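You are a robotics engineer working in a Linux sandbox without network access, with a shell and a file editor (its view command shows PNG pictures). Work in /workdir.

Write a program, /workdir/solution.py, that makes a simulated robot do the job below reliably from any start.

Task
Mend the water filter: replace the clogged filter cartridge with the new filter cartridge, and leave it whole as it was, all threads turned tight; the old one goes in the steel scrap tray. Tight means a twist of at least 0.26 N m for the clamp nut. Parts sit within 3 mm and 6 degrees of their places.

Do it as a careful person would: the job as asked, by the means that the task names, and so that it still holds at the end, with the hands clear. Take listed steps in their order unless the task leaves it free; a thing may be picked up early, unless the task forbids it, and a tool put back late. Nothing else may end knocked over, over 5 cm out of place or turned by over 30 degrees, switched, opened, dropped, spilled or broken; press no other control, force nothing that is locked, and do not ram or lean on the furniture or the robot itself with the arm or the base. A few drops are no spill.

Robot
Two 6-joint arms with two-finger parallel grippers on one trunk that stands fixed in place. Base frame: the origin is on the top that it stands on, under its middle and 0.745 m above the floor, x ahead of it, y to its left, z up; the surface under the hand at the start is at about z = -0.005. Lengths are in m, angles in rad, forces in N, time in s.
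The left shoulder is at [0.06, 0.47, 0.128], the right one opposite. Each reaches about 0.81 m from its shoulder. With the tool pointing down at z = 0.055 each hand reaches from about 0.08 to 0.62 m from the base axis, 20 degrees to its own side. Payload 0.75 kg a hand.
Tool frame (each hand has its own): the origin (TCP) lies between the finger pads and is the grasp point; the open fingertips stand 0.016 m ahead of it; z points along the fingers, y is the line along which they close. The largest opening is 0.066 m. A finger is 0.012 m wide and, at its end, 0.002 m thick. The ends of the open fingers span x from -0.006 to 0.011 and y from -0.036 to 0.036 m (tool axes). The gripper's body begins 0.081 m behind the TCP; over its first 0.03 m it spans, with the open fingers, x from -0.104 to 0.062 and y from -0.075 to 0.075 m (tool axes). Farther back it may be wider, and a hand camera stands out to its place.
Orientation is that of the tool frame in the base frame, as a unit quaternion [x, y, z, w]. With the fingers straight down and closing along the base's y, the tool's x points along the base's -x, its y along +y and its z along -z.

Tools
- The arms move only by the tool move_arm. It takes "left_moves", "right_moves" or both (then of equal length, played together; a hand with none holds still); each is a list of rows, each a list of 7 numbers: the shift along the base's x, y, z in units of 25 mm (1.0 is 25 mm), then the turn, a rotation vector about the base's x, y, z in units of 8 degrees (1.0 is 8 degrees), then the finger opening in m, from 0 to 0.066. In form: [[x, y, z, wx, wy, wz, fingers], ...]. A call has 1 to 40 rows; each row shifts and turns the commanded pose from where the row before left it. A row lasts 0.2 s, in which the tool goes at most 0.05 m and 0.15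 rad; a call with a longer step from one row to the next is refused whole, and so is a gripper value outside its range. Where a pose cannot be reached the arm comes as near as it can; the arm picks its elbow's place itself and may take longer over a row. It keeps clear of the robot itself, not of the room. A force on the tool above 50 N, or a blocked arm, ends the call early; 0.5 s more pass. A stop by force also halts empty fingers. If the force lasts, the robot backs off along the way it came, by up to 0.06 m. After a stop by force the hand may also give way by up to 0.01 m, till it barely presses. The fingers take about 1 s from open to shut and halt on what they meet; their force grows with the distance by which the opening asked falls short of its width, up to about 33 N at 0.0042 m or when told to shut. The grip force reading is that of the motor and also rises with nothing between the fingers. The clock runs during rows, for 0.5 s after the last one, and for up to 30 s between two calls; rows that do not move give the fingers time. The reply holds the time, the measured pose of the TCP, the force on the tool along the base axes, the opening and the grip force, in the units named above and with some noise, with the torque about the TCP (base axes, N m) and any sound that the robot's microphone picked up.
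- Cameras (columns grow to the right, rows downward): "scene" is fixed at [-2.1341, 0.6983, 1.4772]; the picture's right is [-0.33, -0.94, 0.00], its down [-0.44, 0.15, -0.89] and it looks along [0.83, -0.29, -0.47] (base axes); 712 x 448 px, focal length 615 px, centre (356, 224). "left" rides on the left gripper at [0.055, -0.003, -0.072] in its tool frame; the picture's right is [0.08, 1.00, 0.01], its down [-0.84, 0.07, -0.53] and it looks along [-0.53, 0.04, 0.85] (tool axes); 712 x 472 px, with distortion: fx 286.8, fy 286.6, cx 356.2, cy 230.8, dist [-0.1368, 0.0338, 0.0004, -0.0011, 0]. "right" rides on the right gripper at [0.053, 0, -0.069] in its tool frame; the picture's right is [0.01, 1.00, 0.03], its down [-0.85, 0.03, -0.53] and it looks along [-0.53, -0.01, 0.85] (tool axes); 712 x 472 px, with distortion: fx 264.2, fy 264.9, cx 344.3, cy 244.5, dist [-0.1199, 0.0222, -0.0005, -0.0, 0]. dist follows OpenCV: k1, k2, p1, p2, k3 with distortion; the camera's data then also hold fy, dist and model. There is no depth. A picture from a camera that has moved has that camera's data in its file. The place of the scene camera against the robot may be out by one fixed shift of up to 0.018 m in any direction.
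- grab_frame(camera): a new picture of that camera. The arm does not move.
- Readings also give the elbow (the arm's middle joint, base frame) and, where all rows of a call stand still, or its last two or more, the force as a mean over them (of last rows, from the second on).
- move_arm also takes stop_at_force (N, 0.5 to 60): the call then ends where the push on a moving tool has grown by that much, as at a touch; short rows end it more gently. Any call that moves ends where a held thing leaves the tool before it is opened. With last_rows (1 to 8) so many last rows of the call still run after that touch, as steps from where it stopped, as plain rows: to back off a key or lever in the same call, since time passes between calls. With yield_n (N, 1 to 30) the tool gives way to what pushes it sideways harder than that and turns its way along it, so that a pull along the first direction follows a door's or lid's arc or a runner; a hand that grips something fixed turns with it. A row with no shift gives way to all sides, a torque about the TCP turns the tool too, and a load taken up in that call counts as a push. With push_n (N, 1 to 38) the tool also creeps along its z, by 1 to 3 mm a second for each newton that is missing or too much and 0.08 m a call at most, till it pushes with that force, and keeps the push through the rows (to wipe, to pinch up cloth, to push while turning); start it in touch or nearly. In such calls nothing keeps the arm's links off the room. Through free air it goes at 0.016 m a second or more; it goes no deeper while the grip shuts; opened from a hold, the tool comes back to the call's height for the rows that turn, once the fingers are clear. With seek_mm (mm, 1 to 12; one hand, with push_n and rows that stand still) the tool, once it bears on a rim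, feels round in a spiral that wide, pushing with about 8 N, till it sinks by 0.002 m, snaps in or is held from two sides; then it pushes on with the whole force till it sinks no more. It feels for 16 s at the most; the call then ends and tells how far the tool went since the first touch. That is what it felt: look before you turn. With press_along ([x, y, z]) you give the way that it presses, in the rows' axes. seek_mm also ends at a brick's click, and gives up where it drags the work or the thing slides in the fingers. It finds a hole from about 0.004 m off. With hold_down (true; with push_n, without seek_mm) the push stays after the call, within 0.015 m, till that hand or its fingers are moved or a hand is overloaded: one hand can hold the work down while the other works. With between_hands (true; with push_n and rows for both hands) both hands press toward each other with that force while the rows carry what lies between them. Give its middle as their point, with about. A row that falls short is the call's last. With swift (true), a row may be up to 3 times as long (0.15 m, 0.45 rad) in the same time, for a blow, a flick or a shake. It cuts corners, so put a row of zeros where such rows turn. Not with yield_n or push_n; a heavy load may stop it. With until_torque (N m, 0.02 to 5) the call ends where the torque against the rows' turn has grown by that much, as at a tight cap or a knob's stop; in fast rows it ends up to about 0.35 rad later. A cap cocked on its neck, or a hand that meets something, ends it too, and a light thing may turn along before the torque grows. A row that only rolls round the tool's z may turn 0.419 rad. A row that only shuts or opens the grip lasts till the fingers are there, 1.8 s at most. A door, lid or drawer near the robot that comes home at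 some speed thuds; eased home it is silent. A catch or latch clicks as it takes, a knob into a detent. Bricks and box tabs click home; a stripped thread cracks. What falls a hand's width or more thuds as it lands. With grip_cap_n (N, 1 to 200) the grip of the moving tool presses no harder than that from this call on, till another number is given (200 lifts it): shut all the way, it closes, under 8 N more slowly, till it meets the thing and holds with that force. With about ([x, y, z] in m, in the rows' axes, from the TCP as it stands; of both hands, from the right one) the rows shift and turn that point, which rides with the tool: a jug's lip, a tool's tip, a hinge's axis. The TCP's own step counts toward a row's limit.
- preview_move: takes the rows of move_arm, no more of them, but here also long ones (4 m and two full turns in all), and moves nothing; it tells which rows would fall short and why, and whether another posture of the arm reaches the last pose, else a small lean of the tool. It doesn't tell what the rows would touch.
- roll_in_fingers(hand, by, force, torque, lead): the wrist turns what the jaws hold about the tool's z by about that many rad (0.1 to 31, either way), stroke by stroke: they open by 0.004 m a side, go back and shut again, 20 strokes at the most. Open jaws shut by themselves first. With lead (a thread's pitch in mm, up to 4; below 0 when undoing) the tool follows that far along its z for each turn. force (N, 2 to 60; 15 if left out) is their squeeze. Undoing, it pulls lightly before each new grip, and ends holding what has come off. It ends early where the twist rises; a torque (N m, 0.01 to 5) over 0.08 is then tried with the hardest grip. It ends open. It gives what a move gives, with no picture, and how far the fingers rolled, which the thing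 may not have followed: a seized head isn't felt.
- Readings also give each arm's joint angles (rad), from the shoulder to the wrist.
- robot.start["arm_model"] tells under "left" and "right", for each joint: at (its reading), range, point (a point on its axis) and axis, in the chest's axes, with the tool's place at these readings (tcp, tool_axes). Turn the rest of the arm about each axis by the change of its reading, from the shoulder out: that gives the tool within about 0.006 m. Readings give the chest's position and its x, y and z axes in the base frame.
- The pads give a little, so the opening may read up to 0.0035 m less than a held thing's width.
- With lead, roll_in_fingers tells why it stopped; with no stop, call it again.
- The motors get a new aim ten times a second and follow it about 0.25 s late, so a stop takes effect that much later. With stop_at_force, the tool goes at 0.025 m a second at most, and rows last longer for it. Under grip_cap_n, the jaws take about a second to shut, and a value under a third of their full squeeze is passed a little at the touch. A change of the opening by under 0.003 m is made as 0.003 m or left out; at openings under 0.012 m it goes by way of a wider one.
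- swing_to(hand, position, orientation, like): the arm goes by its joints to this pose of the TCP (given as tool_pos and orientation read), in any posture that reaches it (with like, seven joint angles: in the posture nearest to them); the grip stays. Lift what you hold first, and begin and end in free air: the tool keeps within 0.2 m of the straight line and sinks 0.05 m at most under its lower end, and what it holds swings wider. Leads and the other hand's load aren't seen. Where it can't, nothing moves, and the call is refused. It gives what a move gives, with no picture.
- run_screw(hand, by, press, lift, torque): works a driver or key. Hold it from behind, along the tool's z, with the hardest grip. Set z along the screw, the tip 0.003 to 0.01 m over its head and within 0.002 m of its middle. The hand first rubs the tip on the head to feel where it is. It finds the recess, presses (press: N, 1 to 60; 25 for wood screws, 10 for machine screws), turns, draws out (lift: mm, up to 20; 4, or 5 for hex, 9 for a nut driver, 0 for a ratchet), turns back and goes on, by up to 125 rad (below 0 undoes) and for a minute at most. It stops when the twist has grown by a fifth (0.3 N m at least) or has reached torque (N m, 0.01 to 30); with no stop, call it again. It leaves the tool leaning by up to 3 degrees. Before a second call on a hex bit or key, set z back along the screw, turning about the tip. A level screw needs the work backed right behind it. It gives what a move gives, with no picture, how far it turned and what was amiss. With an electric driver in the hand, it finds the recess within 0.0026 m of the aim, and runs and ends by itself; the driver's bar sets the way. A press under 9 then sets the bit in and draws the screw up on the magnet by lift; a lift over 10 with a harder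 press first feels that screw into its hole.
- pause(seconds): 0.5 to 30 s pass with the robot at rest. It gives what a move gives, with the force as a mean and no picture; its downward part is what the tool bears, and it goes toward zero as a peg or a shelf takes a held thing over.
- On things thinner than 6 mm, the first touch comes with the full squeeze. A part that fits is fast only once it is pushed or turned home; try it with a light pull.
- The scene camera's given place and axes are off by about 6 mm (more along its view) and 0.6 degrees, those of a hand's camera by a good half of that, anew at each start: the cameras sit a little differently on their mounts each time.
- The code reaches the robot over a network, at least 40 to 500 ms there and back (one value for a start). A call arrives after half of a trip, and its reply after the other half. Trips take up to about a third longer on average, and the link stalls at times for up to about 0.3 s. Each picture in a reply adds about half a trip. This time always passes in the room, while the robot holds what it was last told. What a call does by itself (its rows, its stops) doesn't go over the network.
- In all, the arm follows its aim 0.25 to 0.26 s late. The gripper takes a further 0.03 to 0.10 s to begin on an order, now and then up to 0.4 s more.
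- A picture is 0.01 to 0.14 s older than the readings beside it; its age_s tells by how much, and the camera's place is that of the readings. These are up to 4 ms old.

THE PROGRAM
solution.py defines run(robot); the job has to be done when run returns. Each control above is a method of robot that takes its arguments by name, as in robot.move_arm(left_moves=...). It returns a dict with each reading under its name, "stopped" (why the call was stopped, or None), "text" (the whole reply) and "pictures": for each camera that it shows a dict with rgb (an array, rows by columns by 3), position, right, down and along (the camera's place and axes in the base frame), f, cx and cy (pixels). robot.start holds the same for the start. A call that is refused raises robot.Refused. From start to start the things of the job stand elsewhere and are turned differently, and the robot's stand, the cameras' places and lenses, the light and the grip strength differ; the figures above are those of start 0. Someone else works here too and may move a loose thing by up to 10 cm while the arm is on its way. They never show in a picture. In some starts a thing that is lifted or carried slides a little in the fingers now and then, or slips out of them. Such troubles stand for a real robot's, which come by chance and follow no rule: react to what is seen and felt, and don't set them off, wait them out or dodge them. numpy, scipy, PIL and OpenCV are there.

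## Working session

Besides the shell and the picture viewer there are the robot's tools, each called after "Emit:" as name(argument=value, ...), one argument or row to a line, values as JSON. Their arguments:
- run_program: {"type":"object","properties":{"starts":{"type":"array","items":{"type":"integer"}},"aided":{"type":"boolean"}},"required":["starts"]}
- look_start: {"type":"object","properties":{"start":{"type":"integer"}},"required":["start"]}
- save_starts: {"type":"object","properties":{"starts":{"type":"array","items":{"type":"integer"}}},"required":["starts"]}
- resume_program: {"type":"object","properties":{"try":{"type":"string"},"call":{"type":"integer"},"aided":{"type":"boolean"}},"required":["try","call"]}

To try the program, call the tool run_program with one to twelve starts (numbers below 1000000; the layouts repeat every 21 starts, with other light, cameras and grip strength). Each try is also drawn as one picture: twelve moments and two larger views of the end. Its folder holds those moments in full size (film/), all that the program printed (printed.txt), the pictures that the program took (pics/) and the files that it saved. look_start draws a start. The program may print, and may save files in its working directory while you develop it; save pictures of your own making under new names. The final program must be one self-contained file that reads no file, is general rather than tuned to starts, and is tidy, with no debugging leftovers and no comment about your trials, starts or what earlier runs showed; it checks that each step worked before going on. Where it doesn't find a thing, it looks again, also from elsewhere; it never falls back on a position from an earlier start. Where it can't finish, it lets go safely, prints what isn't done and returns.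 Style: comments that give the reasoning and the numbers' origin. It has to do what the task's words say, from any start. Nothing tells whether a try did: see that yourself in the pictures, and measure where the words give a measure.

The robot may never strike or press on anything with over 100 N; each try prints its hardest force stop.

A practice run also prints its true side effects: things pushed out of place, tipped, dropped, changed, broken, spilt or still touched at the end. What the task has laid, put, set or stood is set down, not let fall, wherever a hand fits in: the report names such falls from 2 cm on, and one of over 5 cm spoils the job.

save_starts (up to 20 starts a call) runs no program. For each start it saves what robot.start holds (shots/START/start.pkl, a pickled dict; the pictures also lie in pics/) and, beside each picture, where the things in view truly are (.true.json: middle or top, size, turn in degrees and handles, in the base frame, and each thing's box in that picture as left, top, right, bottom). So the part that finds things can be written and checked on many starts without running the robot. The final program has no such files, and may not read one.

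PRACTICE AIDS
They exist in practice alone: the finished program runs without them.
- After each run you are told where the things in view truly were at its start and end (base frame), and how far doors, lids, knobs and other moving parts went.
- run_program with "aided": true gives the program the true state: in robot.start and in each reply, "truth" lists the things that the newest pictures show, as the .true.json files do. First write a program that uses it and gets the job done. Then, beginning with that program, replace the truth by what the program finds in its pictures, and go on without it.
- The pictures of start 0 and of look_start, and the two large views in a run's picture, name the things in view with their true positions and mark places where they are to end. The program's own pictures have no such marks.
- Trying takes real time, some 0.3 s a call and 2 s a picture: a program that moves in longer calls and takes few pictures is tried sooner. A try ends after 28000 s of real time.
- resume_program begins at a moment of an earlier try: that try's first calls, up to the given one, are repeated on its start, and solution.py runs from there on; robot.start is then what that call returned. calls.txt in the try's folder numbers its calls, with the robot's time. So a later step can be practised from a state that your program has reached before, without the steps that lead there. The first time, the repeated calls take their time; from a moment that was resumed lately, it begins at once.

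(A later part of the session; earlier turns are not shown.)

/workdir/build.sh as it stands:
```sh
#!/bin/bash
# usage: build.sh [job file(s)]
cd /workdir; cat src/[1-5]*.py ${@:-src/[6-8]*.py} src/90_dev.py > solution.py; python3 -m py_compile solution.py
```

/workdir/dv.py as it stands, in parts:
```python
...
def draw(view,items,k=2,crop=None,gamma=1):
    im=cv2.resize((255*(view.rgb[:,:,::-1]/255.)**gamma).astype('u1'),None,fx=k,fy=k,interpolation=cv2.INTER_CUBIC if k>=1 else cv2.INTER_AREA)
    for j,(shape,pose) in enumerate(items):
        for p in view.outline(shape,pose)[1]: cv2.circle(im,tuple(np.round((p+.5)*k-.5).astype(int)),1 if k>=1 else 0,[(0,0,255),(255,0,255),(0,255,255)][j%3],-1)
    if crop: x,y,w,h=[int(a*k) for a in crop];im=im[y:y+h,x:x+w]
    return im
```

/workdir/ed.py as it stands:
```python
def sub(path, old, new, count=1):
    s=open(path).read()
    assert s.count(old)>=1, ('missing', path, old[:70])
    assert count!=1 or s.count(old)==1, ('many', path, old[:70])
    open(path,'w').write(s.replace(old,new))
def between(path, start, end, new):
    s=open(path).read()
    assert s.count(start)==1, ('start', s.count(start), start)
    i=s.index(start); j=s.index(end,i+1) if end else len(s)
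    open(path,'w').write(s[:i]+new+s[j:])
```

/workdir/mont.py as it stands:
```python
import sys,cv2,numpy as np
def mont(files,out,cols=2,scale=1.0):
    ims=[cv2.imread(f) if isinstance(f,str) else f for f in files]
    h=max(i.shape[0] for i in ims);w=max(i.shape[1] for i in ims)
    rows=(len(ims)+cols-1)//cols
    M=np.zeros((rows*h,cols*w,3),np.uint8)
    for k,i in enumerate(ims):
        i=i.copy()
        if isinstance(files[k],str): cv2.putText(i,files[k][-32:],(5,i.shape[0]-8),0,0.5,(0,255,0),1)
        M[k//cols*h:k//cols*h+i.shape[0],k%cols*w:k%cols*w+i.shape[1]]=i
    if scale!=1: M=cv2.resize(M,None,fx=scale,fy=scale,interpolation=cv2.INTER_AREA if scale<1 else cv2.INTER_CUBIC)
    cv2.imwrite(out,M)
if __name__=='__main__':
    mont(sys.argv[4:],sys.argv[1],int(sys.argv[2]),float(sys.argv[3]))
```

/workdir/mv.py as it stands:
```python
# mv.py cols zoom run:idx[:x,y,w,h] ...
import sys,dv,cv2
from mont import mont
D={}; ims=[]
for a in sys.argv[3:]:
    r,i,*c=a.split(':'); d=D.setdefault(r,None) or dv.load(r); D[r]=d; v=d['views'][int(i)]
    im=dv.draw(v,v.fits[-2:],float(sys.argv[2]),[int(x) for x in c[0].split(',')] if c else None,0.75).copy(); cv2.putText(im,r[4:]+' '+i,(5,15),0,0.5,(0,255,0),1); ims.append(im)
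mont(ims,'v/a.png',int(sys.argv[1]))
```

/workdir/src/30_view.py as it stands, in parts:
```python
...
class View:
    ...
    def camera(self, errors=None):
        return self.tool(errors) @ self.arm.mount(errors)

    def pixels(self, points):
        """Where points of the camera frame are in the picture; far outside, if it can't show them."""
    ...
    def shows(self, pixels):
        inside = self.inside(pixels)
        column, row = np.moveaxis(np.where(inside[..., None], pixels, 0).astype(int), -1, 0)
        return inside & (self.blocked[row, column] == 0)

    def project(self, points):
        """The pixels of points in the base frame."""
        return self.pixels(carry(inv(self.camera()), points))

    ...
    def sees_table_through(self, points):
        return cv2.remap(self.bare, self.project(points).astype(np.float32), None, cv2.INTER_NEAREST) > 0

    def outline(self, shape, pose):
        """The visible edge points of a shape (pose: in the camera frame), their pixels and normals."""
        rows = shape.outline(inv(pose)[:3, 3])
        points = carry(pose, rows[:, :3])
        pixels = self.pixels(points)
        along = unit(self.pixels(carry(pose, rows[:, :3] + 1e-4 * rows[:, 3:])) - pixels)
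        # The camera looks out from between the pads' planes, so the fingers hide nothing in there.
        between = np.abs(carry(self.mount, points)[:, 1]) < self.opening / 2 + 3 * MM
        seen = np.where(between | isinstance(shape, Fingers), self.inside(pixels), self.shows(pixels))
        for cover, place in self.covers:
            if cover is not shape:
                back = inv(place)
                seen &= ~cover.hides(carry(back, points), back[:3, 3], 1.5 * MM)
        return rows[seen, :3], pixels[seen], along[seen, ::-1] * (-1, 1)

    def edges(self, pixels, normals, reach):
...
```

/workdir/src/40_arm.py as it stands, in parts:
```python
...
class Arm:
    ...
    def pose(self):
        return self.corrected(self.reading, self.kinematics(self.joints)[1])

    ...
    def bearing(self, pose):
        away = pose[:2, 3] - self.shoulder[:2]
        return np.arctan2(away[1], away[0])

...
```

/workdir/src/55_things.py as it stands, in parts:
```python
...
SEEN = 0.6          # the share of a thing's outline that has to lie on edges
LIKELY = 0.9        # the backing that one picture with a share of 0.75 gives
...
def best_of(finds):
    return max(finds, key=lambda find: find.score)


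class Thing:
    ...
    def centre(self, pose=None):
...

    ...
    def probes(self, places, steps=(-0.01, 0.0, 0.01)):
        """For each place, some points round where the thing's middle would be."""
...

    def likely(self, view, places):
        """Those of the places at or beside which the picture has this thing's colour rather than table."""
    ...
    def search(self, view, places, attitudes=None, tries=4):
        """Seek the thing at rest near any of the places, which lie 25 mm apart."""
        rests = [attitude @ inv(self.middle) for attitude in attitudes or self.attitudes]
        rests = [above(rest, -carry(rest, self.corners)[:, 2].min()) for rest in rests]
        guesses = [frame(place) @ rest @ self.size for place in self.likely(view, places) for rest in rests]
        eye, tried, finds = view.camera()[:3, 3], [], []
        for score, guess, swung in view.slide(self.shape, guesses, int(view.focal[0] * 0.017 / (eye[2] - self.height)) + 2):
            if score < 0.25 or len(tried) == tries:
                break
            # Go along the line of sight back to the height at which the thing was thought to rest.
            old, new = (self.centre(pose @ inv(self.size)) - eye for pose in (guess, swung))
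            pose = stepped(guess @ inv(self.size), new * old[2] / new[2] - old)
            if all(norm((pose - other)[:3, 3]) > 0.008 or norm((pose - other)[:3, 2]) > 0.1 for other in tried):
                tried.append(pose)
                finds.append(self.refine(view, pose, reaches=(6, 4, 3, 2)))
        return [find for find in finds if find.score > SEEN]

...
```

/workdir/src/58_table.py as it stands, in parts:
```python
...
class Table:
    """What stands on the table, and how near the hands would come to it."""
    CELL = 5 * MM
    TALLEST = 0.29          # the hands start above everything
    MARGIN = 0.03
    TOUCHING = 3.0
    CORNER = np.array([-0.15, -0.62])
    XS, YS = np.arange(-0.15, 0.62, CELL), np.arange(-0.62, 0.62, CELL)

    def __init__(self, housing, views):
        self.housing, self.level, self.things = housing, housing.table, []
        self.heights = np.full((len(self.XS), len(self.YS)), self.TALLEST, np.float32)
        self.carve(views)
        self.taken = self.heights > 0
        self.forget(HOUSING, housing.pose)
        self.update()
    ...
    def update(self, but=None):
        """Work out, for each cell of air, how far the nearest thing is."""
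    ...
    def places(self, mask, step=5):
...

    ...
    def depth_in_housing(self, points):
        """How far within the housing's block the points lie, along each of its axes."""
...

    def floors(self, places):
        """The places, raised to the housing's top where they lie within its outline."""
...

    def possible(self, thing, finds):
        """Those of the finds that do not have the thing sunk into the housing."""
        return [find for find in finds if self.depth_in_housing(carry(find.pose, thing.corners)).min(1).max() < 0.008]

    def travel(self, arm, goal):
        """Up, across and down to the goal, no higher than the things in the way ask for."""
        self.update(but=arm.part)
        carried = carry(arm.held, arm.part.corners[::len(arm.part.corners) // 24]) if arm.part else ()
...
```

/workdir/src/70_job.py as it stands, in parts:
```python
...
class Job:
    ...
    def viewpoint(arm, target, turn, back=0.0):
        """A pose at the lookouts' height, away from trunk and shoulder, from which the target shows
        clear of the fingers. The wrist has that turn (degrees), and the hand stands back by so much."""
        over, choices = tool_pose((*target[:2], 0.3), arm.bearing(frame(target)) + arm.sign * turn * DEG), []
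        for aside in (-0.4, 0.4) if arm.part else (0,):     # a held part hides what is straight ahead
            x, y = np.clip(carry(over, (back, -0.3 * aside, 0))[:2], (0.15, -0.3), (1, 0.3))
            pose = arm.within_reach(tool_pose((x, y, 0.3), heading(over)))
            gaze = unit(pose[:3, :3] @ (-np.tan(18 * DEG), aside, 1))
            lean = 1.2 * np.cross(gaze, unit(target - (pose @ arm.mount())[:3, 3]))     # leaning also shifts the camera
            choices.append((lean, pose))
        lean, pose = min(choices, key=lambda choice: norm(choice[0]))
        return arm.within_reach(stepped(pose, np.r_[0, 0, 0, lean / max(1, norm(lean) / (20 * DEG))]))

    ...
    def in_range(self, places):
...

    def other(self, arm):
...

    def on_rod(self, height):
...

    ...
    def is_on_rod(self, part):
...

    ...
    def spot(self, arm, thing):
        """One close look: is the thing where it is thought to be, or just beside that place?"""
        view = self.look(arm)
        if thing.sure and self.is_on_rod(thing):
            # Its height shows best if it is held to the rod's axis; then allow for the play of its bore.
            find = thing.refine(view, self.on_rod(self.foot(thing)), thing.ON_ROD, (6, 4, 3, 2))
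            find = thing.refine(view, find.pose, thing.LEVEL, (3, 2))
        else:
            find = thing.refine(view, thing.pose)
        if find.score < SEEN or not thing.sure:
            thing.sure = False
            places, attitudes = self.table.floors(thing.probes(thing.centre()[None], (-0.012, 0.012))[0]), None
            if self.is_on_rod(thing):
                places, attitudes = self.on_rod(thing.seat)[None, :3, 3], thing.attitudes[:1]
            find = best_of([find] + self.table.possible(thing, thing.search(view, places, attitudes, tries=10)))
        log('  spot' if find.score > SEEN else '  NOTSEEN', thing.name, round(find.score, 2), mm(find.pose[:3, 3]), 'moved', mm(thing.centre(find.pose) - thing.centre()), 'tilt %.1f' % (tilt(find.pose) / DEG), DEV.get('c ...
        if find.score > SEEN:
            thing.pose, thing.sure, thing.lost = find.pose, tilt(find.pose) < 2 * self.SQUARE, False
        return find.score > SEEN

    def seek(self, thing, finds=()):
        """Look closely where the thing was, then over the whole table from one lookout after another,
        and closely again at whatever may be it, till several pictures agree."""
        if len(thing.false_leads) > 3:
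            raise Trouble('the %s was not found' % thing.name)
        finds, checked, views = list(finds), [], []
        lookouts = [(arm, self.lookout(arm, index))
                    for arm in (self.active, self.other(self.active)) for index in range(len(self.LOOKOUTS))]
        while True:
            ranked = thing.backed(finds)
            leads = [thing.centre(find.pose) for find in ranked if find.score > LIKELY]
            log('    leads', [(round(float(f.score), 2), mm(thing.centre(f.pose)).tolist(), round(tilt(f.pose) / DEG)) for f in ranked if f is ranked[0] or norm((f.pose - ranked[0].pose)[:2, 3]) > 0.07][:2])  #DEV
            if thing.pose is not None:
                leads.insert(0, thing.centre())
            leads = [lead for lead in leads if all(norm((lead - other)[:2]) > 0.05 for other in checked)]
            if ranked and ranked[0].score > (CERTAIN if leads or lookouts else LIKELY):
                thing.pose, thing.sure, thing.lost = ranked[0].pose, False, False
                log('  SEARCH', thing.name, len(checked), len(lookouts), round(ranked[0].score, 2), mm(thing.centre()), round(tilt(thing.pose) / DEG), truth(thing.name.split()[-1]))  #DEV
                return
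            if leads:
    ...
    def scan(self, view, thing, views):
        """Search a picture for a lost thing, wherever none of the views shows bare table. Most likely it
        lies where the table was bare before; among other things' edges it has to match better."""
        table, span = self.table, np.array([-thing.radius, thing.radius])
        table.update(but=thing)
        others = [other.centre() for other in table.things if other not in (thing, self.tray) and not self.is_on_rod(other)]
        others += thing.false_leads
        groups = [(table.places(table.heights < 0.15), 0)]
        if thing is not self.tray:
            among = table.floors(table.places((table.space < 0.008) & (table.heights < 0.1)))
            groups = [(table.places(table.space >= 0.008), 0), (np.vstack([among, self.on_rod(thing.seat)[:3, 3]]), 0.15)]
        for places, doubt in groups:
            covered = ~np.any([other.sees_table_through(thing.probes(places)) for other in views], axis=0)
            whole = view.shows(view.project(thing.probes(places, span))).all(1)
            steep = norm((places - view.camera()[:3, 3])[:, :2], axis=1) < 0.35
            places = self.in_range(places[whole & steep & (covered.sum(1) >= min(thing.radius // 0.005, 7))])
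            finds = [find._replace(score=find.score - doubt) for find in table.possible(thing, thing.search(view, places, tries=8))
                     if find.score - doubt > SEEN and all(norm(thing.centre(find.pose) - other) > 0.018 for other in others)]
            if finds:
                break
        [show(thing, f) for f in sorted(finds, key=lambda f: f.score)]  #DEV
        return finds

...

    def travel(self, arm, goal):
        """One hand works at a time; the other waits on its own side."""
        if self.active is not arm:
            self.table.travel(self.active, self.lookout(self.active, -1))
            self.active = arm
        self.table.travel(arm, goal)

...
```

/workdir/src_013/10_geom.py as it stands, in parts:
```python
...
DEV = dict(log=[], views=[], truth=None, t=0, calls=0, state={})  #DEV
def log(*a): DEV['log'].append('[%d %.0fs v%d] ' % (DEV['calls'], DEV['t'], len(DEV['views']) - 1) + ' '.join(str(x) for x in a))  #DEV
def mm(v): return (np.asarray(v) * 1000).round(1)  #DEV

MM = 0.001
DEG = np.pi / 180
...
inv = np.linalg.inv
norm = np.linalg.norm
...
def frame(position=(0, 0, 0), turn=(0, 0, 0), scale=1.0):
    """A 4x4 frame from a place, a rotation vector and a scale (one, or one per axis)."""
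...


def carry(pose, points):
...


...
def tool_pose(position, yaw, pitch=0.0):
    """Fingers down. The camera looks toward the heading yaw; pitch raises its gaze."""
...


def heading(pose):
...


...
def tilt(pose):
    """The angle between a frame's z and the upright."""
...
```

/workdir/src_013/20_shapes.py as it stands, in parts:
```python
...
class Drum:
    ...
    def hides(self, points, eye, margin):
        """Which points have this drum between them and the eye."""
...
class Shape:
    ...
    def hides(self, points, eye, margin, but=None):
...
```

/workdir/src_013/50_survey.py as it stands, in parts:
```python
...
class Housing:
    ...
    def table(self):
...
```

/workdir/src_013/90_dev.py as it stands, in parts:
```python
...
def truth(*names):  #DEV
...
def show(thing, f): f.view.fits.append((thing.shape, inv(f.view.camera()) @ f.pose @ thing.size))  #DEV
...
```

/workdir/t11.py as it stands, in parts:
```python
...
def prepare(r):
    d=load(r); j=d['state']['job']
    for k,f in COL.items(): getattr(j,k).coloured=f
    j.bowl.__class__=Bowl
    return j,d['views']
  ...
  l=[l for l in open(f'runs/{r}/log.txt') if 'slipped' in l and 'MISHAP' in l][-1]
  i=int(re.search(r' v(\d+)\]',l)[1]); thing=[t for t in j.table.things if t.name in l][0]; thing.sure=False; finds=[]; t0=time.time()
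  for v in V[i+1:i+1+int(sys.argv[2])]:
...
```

Emit:
run_program(
  starts=[2,4,5,6,9,10],
  aided=true,
)

```text
start 2: the program ran to its end; ended at 1358 s after 603 calls; force stops 0; side effects: none; picture: runs/016_start2/film.png
truly, at the start (base frame, m): filter cartridge middle [0.163, -0.042, 0.024], turned -36.0 degrees; baffle disc middle [0.15, 0.182, 0.104], turned -83.0 degrees; filter bowl middle [0.15, 0.182, 0.08], turned -83.0 degrees; sealing collar middle [0.15, 0.182, 0.124], turned -83.0 degrees; clamp nut middle [0.15, 0.182, 0.143], turned -113.0 degrees; clogged filter cartridge middle [0.15, 0.182, 0.069], turned -83.0 degrees; steel scrap tray top [0.275, -0.313, 0.001], turned -68.0 degrees; lotion bottle middle [0.298, -0.111, 0.087], turned -3.0 degrees; steel scrap tray middle [0.275, -0.313, 0.011], turned -68.0 degrees
truly, at the end (base frame, m): filter cartridge middle [0.675, -0.222, 0.019], turned -4.0 degrees; baffle disc middle [0.355, 0.277, 0.005], turned 48.0 degrees; filter bowl middle [0.374, 0.137, 0.035], turned -35.0 degrees; sealing collar middle [0.206, 0.285, 0.003], turned -50.0 degrees; clamp nut middle [0.302, 0.211, 0.007], turned -38.0 degrees; clogged filter cartridge middle [0.276, -0.31, 0.028], turned 89.0 degrees; steel scrap tray top [0.275, -0.313, 0.001], turned -68.0 degrees; lotion bottle middle [0.298, -0.111, 0.087], turned -3.0 degrees; steel scrap tray middle [0.275, -0.313, 0.011], turned -68.0 degrees; leaflet middle [0.468, -0.423, 0.122], turned -86.0 degrees
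Stopped because the new cartridge was not found. Not done: fit the new cartridge; fit the baffle disc; fit the filter bowl; fit the sealing collar; turn the clamp nut tight.

start 4: the program ran to its end; ended at 479 s after 195 calls; force stops 0; side effects: none; picture: runs/016_start4/film.png
truly, at the start (base frame, m): filter cartridge middle [0.061, -0.086, 0.027], turned 165.0 degrees; baffle disc middle [0.105, 0.233, 0.112], turned -88.0 degrees; filter bowl middle [0.105, 0.233, 0.087], turned -88.0 degrees; clamp nut middle [0.105, 0.233, 0.151], turned -88.0 degrees; clogged filter cartridge middle [0.105, 0.233, 0.075], turned -88.0 degrees; steel scrap tray top [0.137, -0.274, 0.003], turned -86.0 degrees; leaflet middle [0.372, -0.361, 0.141], turned -85.0 degrees; steel scrap tray middle [0.137, -0.274, 0.014], turned -86.0 degrees
truly, at the end (base frame, m): filter cartridge middle [0.061, -0.086, 0.027], turned 165.0 degrees; baffle disc middle [0.105, 0.233, 0.112], turned -88.0 degrees; filter bowl middle [0.105, 0.233, 0.087], turned -88.0 degrees; sealing collar middle [0.105, 0.233, 0.134], turned -88.0 degrees; clamp nut middle [0.602, 0.284, 0.01], turned 1.0 degrees; clogged filter cartridge middle [0.105, 0.233, 0.075], turned -88.0 degrees; steel scrap tray top [0.137, -0.274, 0.003], turned -86.0 degrees; leaflet middle [0.372, -0.361, 0.141], turned -85.0 degrees; steel scrap tray middle [0.137, -0.274, 0.014], turned -86.0 degrees
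Stopped because the clamp nut was not found. Not done: take off the clamp nut; take off the sealing collar; take off the filter bowl; take off the baffle disc; put the clogged cartridge in the tray; fit the new cartridge; fit the baffle disc; fit the filter bowl; fit the sealing collar; turn the clamp nut tight.

start 5: the program ran to its end; ended at 976 s after 478 calls; force stops 0; side effects: none; picture: runs/016_start5/film.png
truly, at the start (base frame, m): filter cartridge middle [0.321, -0.048, 0.024], turned -39.0 degrees; baffle disc middle [0.171, 0.075, 0.102], turned -88.0 degrees; filter bowl middle [0.171, 0.075, 0.078], turned -88.0 degrees; sealing collar middle [0.171, 0.075, 0.121], turned -88.0 degrees; clamp nut middle [0.171, 0.075, 0.137], turned -88.0 degrees; clogged filter cartridge middle [0.171, 0.075, 0.068], turned -88.0 degrees; steel scrap tray top [0.114, -0.178, 0.002], turned -56.0 degrees; lotion tube middle [0.296, 0.208, 0.058], turned -93.0 degrees; steel scrap tray middle [0.114, -0.178, 0.014], turned -56.0 degrees
truly, at the end (base frame, m): filter cartridge middle [0.327, -0.097, 0.019], turned 8.0 degrees; baffle disc middle [0.394, 0.257, 0.006], turned -137.0 degrees; filter bowl middle [0.075, 0.22, 0.035], turned 84.0 degrees; sealing collar middle [0.383, 0.142, 0.004], turned -69.0 degrees; clamp nut middle [0.174, 0.221, 0.007], turned -96.0 degrees; clogged filter cartridge middle [0.114, -0.18, 0.028], turned 99.0 degrees; steel scrap tray top [0.114, -0.178, 0.002], turned -56.0 degrees; lotion tube middle [0.296, 0.208, 0.058], turned -93.0 degrees; steel scrap tray middle [0.114, -0.178, 0.014], turned -56.0 degrees; leaflet middle [0.511, -0.475, 0.135], turned -81.0 degrees
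Stopped because the new cartridge was not found. Not done: fit the new cartridge; fit the baffle disc; fit the filter bowl; fit the sealing collar; turn the clamp nut tight.

start 6: the program ran to its end; ended at 367 s after 137 calls; force stops 0; side effects: none; picture: runs/016_start6/film.png
truly, at the start (base frame, m): filter cartridge middle [0.103, 0.088, 0.018], turned -17.0 degrees; baffle disc middle [0.209, 0.106, 0.098], turned -92.0 degrees; filter bowl middle [0.209, 0.106, 0.074], turned -92.0 degrees; sealing collar middle [0.209, 0.106, 0.118], turned -92.0 degrees; clamp nut middle [0.209, 0.106, 0.134], turned -92.0 degrees; clogged filter cartridge middle [0.209, 0.106, 0.063], turned -92.0 degrees; steel scrap tray top [0.229, -0.2, -0.005], turned -131.0 degrees; steel scrap tray middle [0.229, -0.2, 0.005], turned -131.0 degrees
truly, at the end (base frame, m): filter cartridge middle [0.103, 0.088, 0.018], turned -17.0 degrees; baffle disc middle [0.209, 0.106, 0.098], turned -92.0 degrees; filter bowl middle [0.209, 0.106, 0.074], turned -92.0 degrees; sealing collar middle [0.209, 0.106, 0.118], turned -92.0 degrees; clamp nut middle [0.524, 0.145, 0.001], turned 73.0 degrees; clogged filter cartridge middle [0.209, 0.106, 0.063], turned -92.0 degrees; steel scrap tray top [0.229, -0.2, -0.005], turned -131.0 degrees; steel scrap tray middle [0.229, -0.2, 0.005], turned -131.0 degrees; leaflet middle [0.492, -0.425, 0.126], turned -97.0 degrees
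Stopped because the clamp nut was not found. Not done: take off the clamp nut; take off the sealing collar; take off the filter bowl; take off the baffle disc; put the clogged cartridge in the tray; fit the new cartridge; fit the baffle disc; fit the filter bowl; fit the sealing collar; turn the clamp nut tight.

start 9: the program ran to its end; ended at 1505 s after 551 calls; force stops 0; side effects: cool knob on the floor; picture: runs/016_start9/film.png
truly, at the start (base frame, m): filter cartridge middle [0.234, -0.2, 0.017], turned -97.0 degrees; baffle disc middle [0.261, 0.074, 0.093], turned -87.0 degrees; filter bowl middle [0.261, 0.074, 0.07], turned -87.0 degrees; sealing collar middle [0.261, 0.074, 0.112], turned -87.0 degrees; clamp nut middle [0.261, 0.074, 0.129], turned 62.0 degrees; clogged filter cartridge middle [0.261, 0.074, 0.06], turned -87.0 degrees; steel scrap tray top [0.216, -0.419, -0.004], turned -68.0 degrees; steel scrap tray middle [0.216, -0.419, 0.006], turned -68.0 degrees; leaflet middle [0.578, -0.372, 0.115], turned -96.0 degrees; polish remover pump middle [0.184, 0.224, 0.066], turned -144.0 degrees
truly, at the end (base frame, m): filter cartridge middle [0.225, -0.194, 0.017], turned -98.0 degrees; baffle disc middle [0.261, 0.074, 0.093], turned -87.0 degrees; filter bowl middle [0.261, 0.074, 0.07], turned -87.0 degrees; sealing collar middle [0.261, 0.074, 0.112], turned -87.0 degrees; clogged filter cartridge middle [0.261, 0.074, 0.06], turned -87.0 degrees; steel scrap tray top [0.216, -0.419, -0.004], turned -68.0 degrees; polish remover pump middle [0.184, 0.224, 0.066], turned -144.0 degrees; steel scrap tray middle [0.216, -0.419, 0.006], turned -68.0 degrees
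Stopped because the clamp nut was not found. Not done: take off the clamp nut; take off the sealing collar; take off the filter bowl; take off the baffle disc; put the clogged cartridge in the tray; fit the new cartridge; fit the baffle disc; fit the filter bowl; fit the sealing collar; turn the clamp nut tight.

start 10: the program ran to its end; ended at 301 s after 132 calls; force stops 0; side effects: none; picture: runs/016_start10/film.png
truly, at the start (base frame, m): filter cartridge middle [0.096, -0.022, 0.022], turned -119.0 degrees; baffle disc middle [0.261, 0.079, 0.102], turned -91.0 degrees; filter bowl middle [0.261, 0.079, 0.078], turned -91.0 degrees; sealing collar middle [0.261, 0.079, 0.122], turned -91.0 degrees; clamp nut middle [0.261, 0.079, 0.139], turned 87.0 degrees; clogged filter cartridge middle [0.261, 0.079, 0.067], turned -91.0 degrees; steel scrap tray top [0.213, -0.402, -0.001], turned -80.0 degrees; steel scrap tray middle [0.213, -0.402, 0.01], turned -80.0 degrees
truly, at the end (base frame, m): filter cartridge middle [0.096, -0.022, 0.022], turned -119.0 degrees; baffle disc middle [0.261, 0.079, 0.102], turned -91.0 degrees; filter bowl middle [0.261, 0.079, 0.078], turned -91.0 degrees; sealing collar middle [0.261, 0.079, 0.122], turned -91.0 degrees; clamp nut middle [0.178, 0.442, 0.012], turned -56.0 degrees; clogged filter cartridge middle [0.261, 0.079, 0.067], turned -91.0 degrees; steel scrap tray top [0.213, -0.402, -0.001], turned -80.0 degrees; steel scrap tray middle [0.213, -0.402, 0.01], turned -80.0 degrees
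Stopped because the clamp nut was not found. Not done: take off the clamp nut; take off the sealing collar; take off the filter bowl; take off the baffle disc; put the clogged cartridge in the tray; fit the new cartridge; fit the baffle disc; fit the filter bowl; fit the sealing collar; turn the clamp nut tight.
```

```bash
cd /workdir && ./build.sh; for s in 4 5 6 9 10; do echo "-- $s"; tac runs/016_start$s/log.txt | sed '/slipped/q' | tac | grep "leads\|MISHAP\|SEARCH\|NOTSEEN\|spot\|grip" | sed 's/^\[[0-9]* [0-9]*s//; s/  */ /g' | cut -c1-130 | uniq -f1 | head -12; done
```

```text
-- 4
 v22] MISHAP the clamp nut slipped out of the fingers
 v22] leads []
 v25] leads [(1.18, [143.8, 79.3, 16.5], 47)]
 v28] leads [(1.18, [143.8, 79.3, 16.5], 47), (1.03, [-78.9, -39.9, 15.5], 89)]
 v45] SEARCH clamp nut 3 0 1.18 [143.8 79.3 16.5] 47 clamp nut [0.602, 0.284, 0.01] tilt 90 yaw 1.0
 v46] NOTSEEN clamp nut 0.15 [142.6 82.2 -8.4] moved [ -1.2 -4.9 -18.1] tilt 49.1 UNSURE centre [142.6 74.4 -1.6] clamp nut [0.602
 v46] leads []
 v49] leads [(0.81, [-47.2, -4.1, 20.2], 89), (0.65, [8.2, -48.5, 13.1], 89)]
 v51] leads [(0.81, [-47.2, -4.1, 20.2], 89), (0.77, [-29.8, -59.6, 14.9], 89)]
-- 5
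 v65] MISHAP the clogged cartridge slipped out of the fingers
 v65] leads []
 v68] leads [(1.95, [304.0, -11.9, 21.9], 1)]
 v68] SEARCH clogged cartridge 1 14 1.95 [304. -11.9 21.9] 1 filter cartridge [0.327, -0.097, 0.019] tilt 90 yaw 8.0 | clogged fil
 v69] spot clogged cartridge 0.87 [304.5 -12.1 -2.2] moved [ 0.5 -0.3 2. ] tilt 0.1 UNSURE centre [304.5 -12.2 23.9] filter cartri
 v69] grip clogged cartridge -1.3
 v71] spot scrap tray 0.9 [ 112.1 -176.3 -3. ] moved [-2.2 -7.4 -0. ] tilt 0.0 UNSURE centre [ 112.1 -176.3 12. ] steel scrap tray
 v73] spot clogged cartridge 0.79 [ 113.6 -177.4 2.6] moved [ 0.5 -1.8 0.1] tilt 1.6 [164. 117. 59.]
 v74] spot scrap tray 0.79 [ 111.6 -176. -3. ] moved [-0.6 0.2 -0. ] tilt 0.0 [193. 199. 185.5]
 v75] NOTSEEN new cartridge 0.05 [321.2 -50.1 -4.3] moved [ 2.7 -3. -2.9] tilt 1.6 UNSURE centre [320.9 -49.4 21.8] filter cartrid
 v75] leads []
 v78] leads [(1.73, [323.5, -95.4, 19.1], 90)]
-- 6
 v22] MISHAP the clamp nut slipped out of the fingers
 v22] leads []
 v39] leads [(0.62, [220.6, -133.4, -10.3], 85)]
-- 9
 v22] MISHAP the clamp nut slipped out of the fingers
 v22] leads []
 v25] leads [(1.3, [326.2, 37.0, 12.6], 90), (0.72, [294.4, -64.2, 7.2], 45)]
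 v31] leads [(1.3, [326.2, 37.0, 12.6], 90), (0.8, [-22.1, -56.3, 9.6], 91)]
 v33] leads [(1.3, [326.2, 37.0, 12.6], 90), (1.06, [42.9, 51.2, 6.6], 133)]
 v41] leads [(1.3, [326.2, 37.0, 12.6], 90), (1.15, [204.9, 97.0, 15.7], 91)]
 v44] leads [(1.3, [326.2, 37.0, 12.6], 90), (1.16, [224.2, -187.7, 8.0], 90)]
 v53] leads [(1.32, [261.6, -381.2, 1.7], 89), (1.3, [326.2, 37.0, 12.6], 90)]
 v53] SEARCH clamp nut 7 4 1.32 [ 261.6 -381.2 1.7] 89 clamp nut [0.33, -0.241, -0.739] tilt 0 yaw -167.0
 v54] spot clamp nut 0.77 [ 274.6 -374.9 -20.6] moved [ 4.5 2.9 -23.6] tilt 98.1 UNSURE centre [ 266.1 -378.3 -21.9] clamp nut [0.
 v55] NOTSEEN clamp nut 0.25 [ 275.4 -376.9 3.1] moved [ 0.7 -1.9 23.8] tilt 97.1 UNSURE centre [ 266.8 -380.2 1.9] clamp nut [0.3
 v55] leads []
-- 10
 v22] MISHAP the clamp nut slipped out of the fingers
 v22] leads []
 v25] leads [(0.61, [285.0, -66.5, 15.3], 46)]
 v29] leads [(0.66, [168.5, 444.2, 7.8], 89), (0.61, [285.0, -66.5, 15.3], 46)]
 v31] leads [(0.77, [171.4, 440.3, 20.5], 88), (0.61, [285.0, -66.5, 15.3], 46)]
 v32] leads [(0.83, [171.4, 440.3, 20.5], 88), (0.61, [285.0, -66.5, 15.3], 46)]
 v35] leads [(0.9, [298.2, 147.9, 5.9], 48), (0.83, [171.4, 440.3, 20.5], 88)]
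```

```bash
cd /workdir && grep -A40 "v78\] *SEARCH" runs/016_start5/log.txt | grep -v "leads" | sed 's/^\[[0-9]* [0-9]*s//; s/  */ /g' | cut -c1-170 | head -12; python3 - <<'E'
from t11 import *
for r,p in (('016_start6',(0.524,0.145,0.001)),('016_start4',(0.602,0.284,0.01))):
    j,V=prepare(r); p=np.array([[p]])
    print(r,[(v.index,v.project(p)[0,0].round().tolist(),round(float(norm((v.camera()[:3,3]-p[0,0])[:2])),2)) for v in V[23:] if v.shows(v.project(p))[0,0]][:8])
E
python3 mv.py 3 0.7 016_start5:78 016_start5:79 016_start6:29 016_start6:32 016_start4:35 016_start10:31
```

```text
 v78] SEARCH new cartridge 1 14 1.73 [323.5 -95.4 19.1] 90 filter cartridge [0.327, -0.097, 0.019] tilt 90 yaw 8.0 | clogged filter cartridge [0.114, -0.18, 0.028] tilt 1
 v78] travel right [ 324.7 -104.5 86.1] -82 cost 0.00 height 0.294
 v79] NOTSEEN new cartridge 0.59 [ 329.2 -122.2 18.2] moved [ 1.8 -1. -3.4] tilt 95.6 UNSURE centre [325.3 -96.5 15.7] filter cartridge [0.327, -0.097, 0.019] tilt 90 yaw
 v79] travel right [265.6 -79.8 300. ] -15 cost 0.00 height 0.300
 v80] travel right [ 288.9 -144.5 300. ] 55 cost 0.00 height 0.300
 v81] travel right [ 357.8 -144.7 300. ] 125 cost 0.00 height 0.300
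 v82] travel right [150. -80. 310.] 0 cost 0.00 height 0.310
 v83] travel right [ 270. -110. 310.] 60 cost 0.00 height 0.310
 v84] travel right [ 220. -100. 310.] 160 cost 0.00 height 0.312
 v85] travel right [ 330. -220. 340.] 150 cost 0.00 height 0.340
 v86] travel right [ 200. -300. 330.] 90 cost 0.00 height 0.337
 v87] travel right [ 90. -260. 340.] 0 cost 0.00 height 0.340
016_start6 [(23, [262.0, 283.0], 0.37), (24, [439.0, 288.0], 0.36), (25, [557.0, 116.0], 0.26), (26, [360.0, 303.0], 0.42), (27, [503.0, 201.0], 0.28), (29, [519.0, 17.0], 0.18), (31, [278.0, 299.0], 0.49), (32, [262.0, 252.0], 0.38)]
016_start4 [(23, [300.0, 294.0], 0.44), (26, [454.0, 358.0], 0.52), (32, [422.0, 309.0], 0.55), (33, [605.0, 138.0], 0.39), (36, [617.0, 133.0], 0.41), (37, [348.0, 309.0], 0.57), (38, [339.0, 275.0], 0.44), (40, [327.0, 352.0], 0.56)]
```

View /workdir/v/a.png

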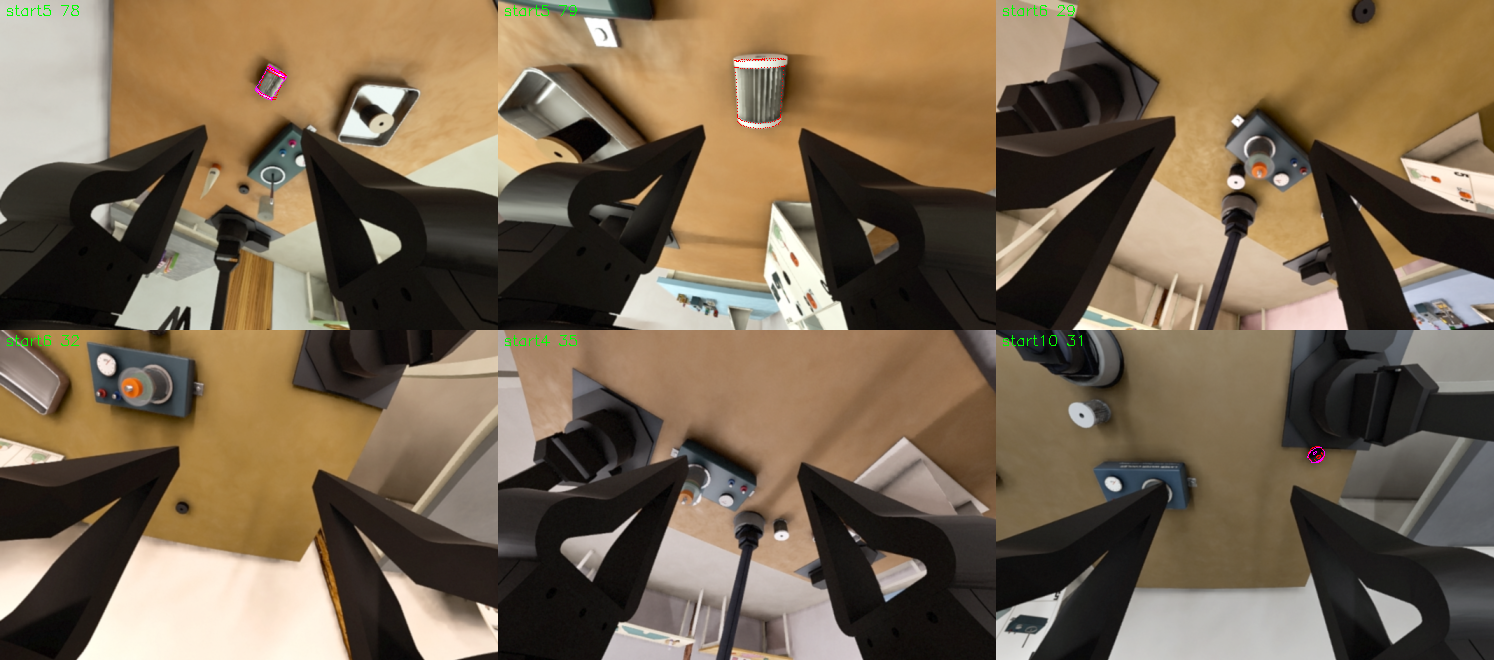

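```bash
cd /workdir && python3 - <<'E'
from t11 import *
j,V=prepare('016_start6'); p=np.array([0.524,0.145,j.table.level]); t=j.nut; t.sure=False; T=j.table; T.update(but=t)
c=tuple(np.round((p[:2]-T.CORNER)/T.CELL).astype(int)); print(T.space[c],T.heights[c],T.taken[c],T.level)
pl=T.places(np.ones_like(T.taken)); pl=pl[norm(pl-p,axis=1)<0.025]
print(pl,(~np.any([o.sees_table_through(t.probes(pl)) for o in V[23:30]],axis=0)).sum(1),(~np.any([o.sees_table_through(t.probes(pl)) for o in V[23:26]],axis=0)).sum(1))
for i in (23,24,25,26,27,29,32):
    v=V[i]; print(i,(~v.sees_table_through(t.probes(pl))).sum(1),len(t.likely(v,pl)),[(round(float(f.score),2),mm(t.centre(f.pose)).tolist(),round(tilt(f.pose)/DEG)) for f in t.search(v,pl,tries=8)][:2], len(j.scan(v,t,V[23:i+1])))
E
```

```text
0.24 0.0 False -0.01020303480923724
[[ 0.525   0.13   -0.0102]
 [ 0.525   0.155  -0.0102]] [9 9] [9 9]
23 [9 9] 2 [(1.0, [527.8, 141.0, 0.3], 0), (0.73, [533.8, 140.7, 2.0], 180)] 0
24 [9 9] 2 [(1.0, [527.4, 141.8, 0.1], 0), (0.74, [532.7, 139.7, 2.1], 180)] 0
25 [9 9] 2 [(1.0, [527.2, 142.3, 1.7], 0), (0.73, [530.0, 142.3, 2.1], 45)] 0
26 [9 9] 2 [(1.0, [528.5, 141.0, -0.1], 0), (0.77, [535.3, 142.0, 1.2], 180)] 0
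27 [9 9] 1 [(0.68, [517.3, 143.2, 11.4], 90), (0.68, [517.2, 141.3, 11.3], 90)] 0
29 [9 9] 2 [(1.0, [527.4, 141.6, 0.7], 0), (0.68, [529.9, 142.1, 2.7], 45)] 0
32 [9 9] 2 [(1.0, [527.6, 141.7, 0.0], 0), (0.75, [533.1, 139.6, 1.6], 180)] 0
```

```bash
cd /workdir && python3 - <<'E'
from t11 import *
j,V=prepare('016_start6'); p=np.array([0.524,0.145,j.table.level]); t=j.nut; t.sure=False; T=j.table; T.update(but=t)
s=t.search
def S(view,places,attitudes=None,tries=4):
    f=s(view,places,attitudes,tries); print(' places',len(places),'near',(norm(places-p,axis=1)<0.025).sum(),len(f)); return f
t.search=S
pl=T.places(np.ones_like(T.taken)); pl=pl[norm(pl-p,axis=1)<0.025]
for i in (25,29):
    v=V[i]; j.scan(v,t,V[23:i+1]); print(v.shows(v.project(t.probes(pl,np.array([-t.radius,t.radius])))), j.in_range(pl), [a.shoulder for a in j.arms])
E
```

```text
 places 29 near 2 0
 places 65 near 0 0
[[ True  True  True  True]
 [ True  True  True  True]] [[ 0.525   0.13   -0.0102]
 [ 0.525   0.155  -0.0102]] [array([0.06  , 0.4699, 0.1279]), array([ 0.06  , -0.4701,  0.1279])]
 places 17 near 0 0
 places 55 near 0 0
[[ True  True  True False]
 [ True  True  True False]] [[ 0.525   0.13   -0.0102]
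 [ 0.525   0.155  -0.0102]] [array([0.06  , 0.4699, 0.1279]), array([ 0.06  , -0.4701,  0.1279])]
```

```bash
cd /workdir && python3 - <<'E'
from t11 import *
j,V=prepare('016_start6'); t=j.nut; t.sure=False; T=j.table
s=t.refine; items=[]
def S(view,pose,*a,**k):
    f=s(view,pose,*a,**k); print(mm(t.centre(pose)),round(tilt(pose)/DEG),round(f.score,2),end=' | '); items.append((t.shape,inv(view.camera())@pose@t.size)); return f
t.refine=S
j.scan(V[25],t,V[23:26])
m=cv2.resize(np.dstack([T.taken*255,(T.heights*800).clip(0,255),0*T.heights]).astype('u1'),(712,472),interpolation=0)
cv2.imwrite('v/a.png',np.hstack([draw(V[25],items[:8],1),m]))
E
```

```text
[172.8 -22.8   7.7] 90 0.0 | [175.3 -21.3   7.7] 90 0.0 | [175.6 -16.3   7.7] 90 0.0 | [171.4 -17.1   9.4] 135 0.0 | [177.2 -17.    7.7] 90 0.0 | [174.  -15.6   9.4] 135 0.0 | [175.6 -16.3   7.7] 90 0.0 | [177.  -22.    7.7] 90 0.0 | [188.5  20.   54.7] 135 0.29 | [168.5 -18.1   9.4] 135 0.0 | [190.7  21.2  54.7] 135 0.31 | [190.6  16.8  49.6] 45 0.28 | [80.8 64.9  4.3] 45 0.35 | [84.6 61.   4.3] 45 0.35 | [81.3 62.3  4.3] 45 0.25 | [84.  63.5 -0.4] 0 0.26 | 
```

View /workdir/v/a.png

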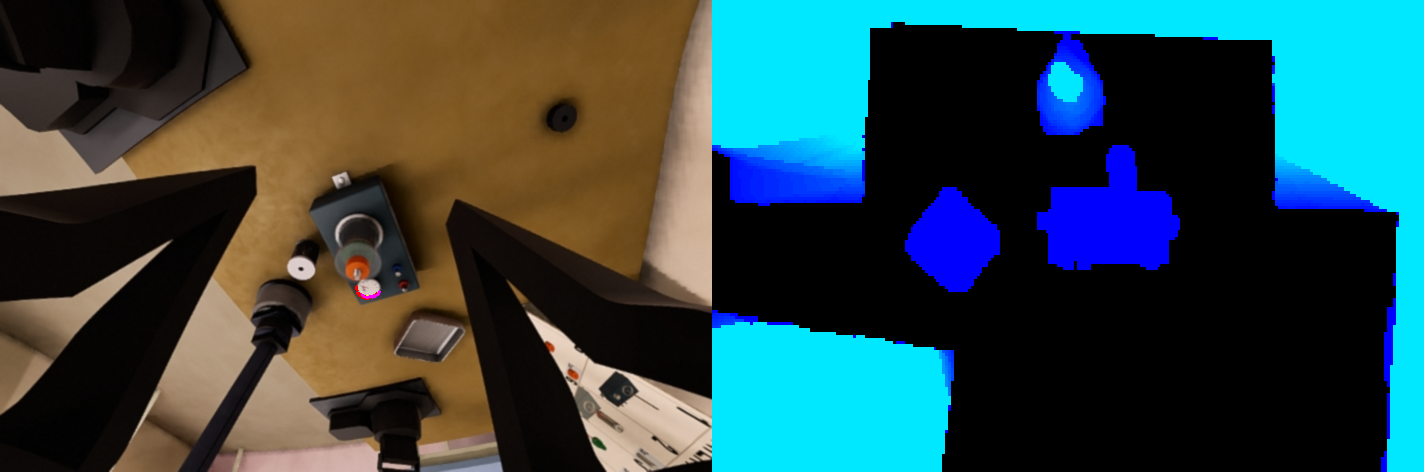

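```bash
cd /workdir && python3 - <<'E'
from ed import *
J='src/70_job.py'; V='src/30_view.py'; T='src/55_things.py'; B='src/58_table.py'
sub(V,"""        for cover, place in self.covers:
            if cover is not shape:
                back = inv(place)
                seen &= ~cover.hides(carry(back, points), back[:3, 3], 1.5 * MM)
        return rows[seen, :3], pixels[seen], along[seen, ::-1] * (-1, 1)
""",'''        seen &= ~self.covered(points, but=shape)
        return rows[seen, :3], pixels[seen], along[seen, ::-1] * (-1, 1)

    def covered(self, points, but=None):
        """Which points of the camera frame lie behind one of the covers."""
        hidden = np.zeros(len(points), bool)
        for cover, place in self.covers:
            if cover is not but:
                back = inv(place)
                hidden |= cover.hides(carry(back, points), back[:3, 3], 1.5 * MM)
        return hidden
''')
sub(T,"""            if all(norm((pose - other)[:3, 3]) > 0.008 or norm((pose - other)[:3, 2]) > 0.1 for other in tried):
""","""            near = [pose - other for other in tried if norm(self.centre(pose) - self.centre(other)) < 0.03]
            if len(near) < 8 and all(norm(change[:3, 3]) > 0.008 or norm(change[:3, 2]) > 0.1 for change in near):
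""")
sub(T,'''"""Seek the thing at rest near any of the places, which lie 25 mm apart."""''','''"""Seek the thing at rest near any of the places, which lie 25 mm apart. The best matches
        are tried, but none twice and only a few at any one spot."""''')
between(J,"""            whole = view.shows(view.project(thing.probes(places, span))).all(1)""","""            if finds:""",
"""            whole = view.shows(view.project(thing.probes(places, span))).all(1)
            whole &= ~view.covered(carry(inv(view.camera()) @ thing.middle, places))
            steep = norm((places - view.camera()[:3, 3])[:, :2], axis=1) < 0.48 - doubt
            places = self.in_range(places[whole & steep & (filled.sum(1) >= min(thing.radius // 0.005, 7))])
            finds = table.possible(thing, thing.search(view, places, tries=20))
            finds = [find._replace(score=find.score - doubt) for find in finds if find.score - doubt > SEEN
                     and all(norm(thing.centre(find.pose) - other) > 0.018 for other in others)]
""")
sub(J,"            covered = ~np.any([other.sees","            filled = ~np.any([other.sees")
sub(B,"XS, YS = np.arange(-0.15, 0.62, CELL)","XS, YS = np.arange(-0.15, 0.7, CELL)")
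between(B,"    def possible(self","    def travel(",'''    def possible(self, thing, finds):
        """Those of the finds that have the thing sunk neither into the housing nor into the table."""
        placed = [(find, carry(find.pose, thing.corners)) for find in finds]
        return [find for find, corners in placed
                if self.depth_in_housing(corners).min(1).max() < 0.008 and corners[:, 2].min() > self.level - 0.018]

''')
between(J,"""        if find.score < SEEN or not thing.sure:""","    def seek(",'''        # A thing that lies on its side shows less of its outline.
        enough = SEEN - 0.1 * (abs(tilt(thing.pose) - np.pi / 2) < 15 * DEG)
        if find.score < SEEN or not thing.sure:
            thing.sure = False
            places, attitudes = self.table.floors(thing.probes(thing.centre()[None], (-0.012, 0.012))[0]), None
            if self.is_on_rod(thing):
                places, attitudes = self.on_rod(thing.seat)[None, :3, 3], thing.attitudes[:1]
            finds = self.table.possible(thing, [find] + thing.search(view, places, attitudes, tries=10))
            find = best_of([find._replace(score=0)] + finds)
        log('  spot' if find.score > enough else '  NOTSEEN', thing.name, round(find.score, 2), mm(find.pose[:3, 3]), 'moved', mm(thing.centre(find.pose) - thing.centre()), 'tilt %.1f' % (tilt(find.pose) / DEG), DEV.get('colour') if thing.sure else 'UNSURE centre %s %s' % (mm(thing.centre(find.pose)), truth(thing.name.split()[-1]))); show(thing, find)  #DEV
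        if find.score > enough:
            thing.pose, thing.sure, thing.lost = find.pose, tilt(find.pose) < 2 * self.SQUARE, False
        return find.score > enough

''')
sub(J,"""            leads = [thing.centre(find.pose) for find in ranked if find.score > LIKELY]""",
"""            leads = [thing.centre(find.pose) for find in ranked
                     if len(checked) < 8 and find.score > (LIKELY if lookouts else SEEN + 0.1)]""")
sub(J,"""        over, choices = tool_pose((*target[:2], 0.3), arm.bearing(frame(target)) + arm.sign * turn * DEG), []
""","""        height, choices = 0.34 if arm.part else 0.3, []
        over = tool_pose(target, arm.bearing(frame(target)) + arm.sign * turn * DEG)
""")
sub(J,"(back, -0.3 * aside, 0)","(back, -height * aside, 0)")
sub(J,"tool_pose((x, y, 0.3), heading(over))","tool_pose((x, y, height), heading(over))")
E
./build.sh; sed -i 's/    j.bowl.__class__=Bowl/    j.bowl.__class__=Bowl; T=j.table; k=len(T.XS)-len(T.heights); T.heights=np.pad(T.heights,((0,k),(0,0)),"edge"); T.taken=np.pad(T.taken,((0,k),(0,0)),"edge")/' t11.py; sed -i 's/thing.sure=False;/thing.sure=False; thing.false_leads=[];/' t11.py; for s in 4 6 10; do python3 t11.py 016_start$s 17 | cut -c1-150 | grep -v "\[\]"; done
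```

```text
23 [(0.93, [606.0, 284.0, 14.0], 89), (0.78, [600.0, 286.0, 18.0], 89), (0.76, [605.0, 285.0, 16.0], 89), (0.65, [599.0, 287.0, 15.0], 45)]
24 [(0.79, [-35.0, -42.0, 28.0], 48), (0.68, [-39.0, -7.0, 20.0], 91)]
25 [(0.62, [140.0, 78.0, 15.0], 46)]
26 [(0.8, [-37.0, -353.0, 22.0], 138), (0.7, [5.0, -351.0, 23.0], 138), (0.6, [4.0, -362.0, 14.0], 43)]
28 [(0.82, [-79.0, -40.0, 16.0], 89), (0.7, [-38.0, -1.0, 16.0], 91), (0.67, [-66.0, -15.0, 17.0], 89), (0.66, [53.0, -12.0, 19.0], 90)]
29 [(0.7, [201.0, -262.0, 21.0], 87), (0.61, [203.0, -284.0, 14.0], 92)]
30 [(0.79, [-5.0, -358.0, 18.0], 44), (0.78, [11.0, -350.0, 24.0], 135), (0.78, [39.0, -366.0, 14.0], 47), (0.76, [6.0, -350.0, 25.0], 135)]
31 [(0.7, [23.0, -356.0, 21.0], 137), (0.67, [9.0, -351.0, 26.0], 135), (0.64, [73.0, -358.0, 18.0], 136)]
33 [(0.81, [-73.0, -40.0, 23.0], 88), (0.67, [604.0, -148.0, 20.0], 134), (0.63, [-63.0, -62.0, 27.0], 90)]
34 [(0.74, [-112.0, -36.0, 20.0], 88), (0.68, [55.0, -16.0, 21.0], 90), (0.66, [-85.0, -19.0, 22.0], 135), (0.65, [-51.0, 1.0, 19.0], 90)]
36 [(0.81, [607.0, 291.0, 14.0], 89), (0.69, [603.0, 283.0, 16.0], 91), (0.68, [56.0, 9.0, 20.0], 90), (0.67, [582.0, 274.0, 29.0], 137)]
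38 [(0.98, [599.0, 284.0, 20.0], 90), (0.73, [600.0, 288.0, 20.0], 134), (0.73, [594.0, 288.0, 22.0], 90), (0.73, [600.0, 288.0, 15.0], 45)]
016_start4 clamp nut (np.float64(1.8959473150962511), array([598.9, 284.2,  20.5]), np.float64(89.55440870177898)) clamp nut [0.602, 0.284, 0.01] tilt
23 [(1.0, [528.0, 141.0, 0.0], 0), (0.79, [529.0, 141.0, 2.0], 45), (0.78, [530.0, 139.0, 0.0], 45), (0.73, [534.0, 141.0, 2.0], 180)]
24 [(1.0, [527.0, 142.0, 0.0], 0), (0.76, [528.0, 140.0, 2.0], 45), (0.74, [533.0, 140.0, 2.0], 180), (0.73, [530.0, 142.0, 1.0], 45)]
25 [(1.0, [527.0, 142.0, 2.0], 0), (0.82, [237.0, -49.0, 2.0], 46), (0.73, [530.0, 142.0, 2.0], 45), (0.72, [529.0, 140.0, 3.0], 45)]
26 [(1.0, [528.0, 141.0, -0.0], 0), (0.84, [524.0, 140.0, 10.0], 91), (0.77, [535.0, 142.0, 1.0], 180), (0.77, [518.0, 140.0, 8.0], 90)]
32 [(1.0, [528.0, 142.0, 0.0], 0), (0.8, [529.0, 140.0, 1.0], 45), (0.79, [526.0, 140.0, 2.0], 45), (0.79, [528.0, 144.0, 3.0], 45)]
34 [(1.0, [528.0, 139.0, -1.0], 1), (0.83, [527.0, 138.0, 7.0], 91), (0.71, [533.0, 144.0, 0.0], 180)]
35 [(0.62, [196.0, -159.0, 4.0], 91)]
38 [(0.62, [91.0, -584.0, 7.0], 47)]
016_start6 clamp nut (np.float64(3.4), array([527.8, 141. ,   0.3]), np.float64(0.0768376410922179)) clamp nut [0.524, 0.145, 0.001] tilt 0 yaw 73.0 1
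24 [(0.61, [-0.0, -62.0, 22.0], 134)]
25 [(0.63, [-12.0, -60.0, 18.0], 89), (0.61, [-22.0, -63.0, 19.0], 134)]
26 [(0.69, [172.0, 434.0, 21.0], 136), (0.66, [168.0, 437.0, 16.0], 45), (0.63, [172.0, 437.0, 21.0], 89), (0.63, [305.0, 540.0, 16.0], 44)]
29 [(0.7, [170.0, 448.0, 18.0], 134), (0.63, [168.0, 444.0, 8.0], 89)]
30 [(0.68, [19.0, -54.0, 17.0], 91)]
31 [(0.67, [171.0, 440.0, 20.0], 88), (0.65, [174.0, 445.0, 10.0], 179), (0.62, [170.0, 440.0, 10.0], 0), (0.62, [8.0, -90.0, 22.0], 90)]
32 [(0.66, [163.0, 444.0, 12.0], 90), (0.64, [178.0, 441.0, 25.0], 91), (0.63, [171.0, 440.0, 14.0], 90)]
35 [(0.75, [298.0, 148.0, 6.0], 48)]
36 [(0.61, [7.0, -56.0, 22.0], 90)]
37 [(0.62, [160.0, -380.0, 9.0], 93)]
39 [(0.72, [168.0, -373.0, 18.0], 90), (0.6, [160.0, -378.0, 10.0], 90)]
016_start10 clamp nut (np.float64(0.9959735284689568), array([171.4, 440.3,  20.5]), np.float64(88.34285990021804)) clamp nut [0.178, 0.442, 0.012] ti
```

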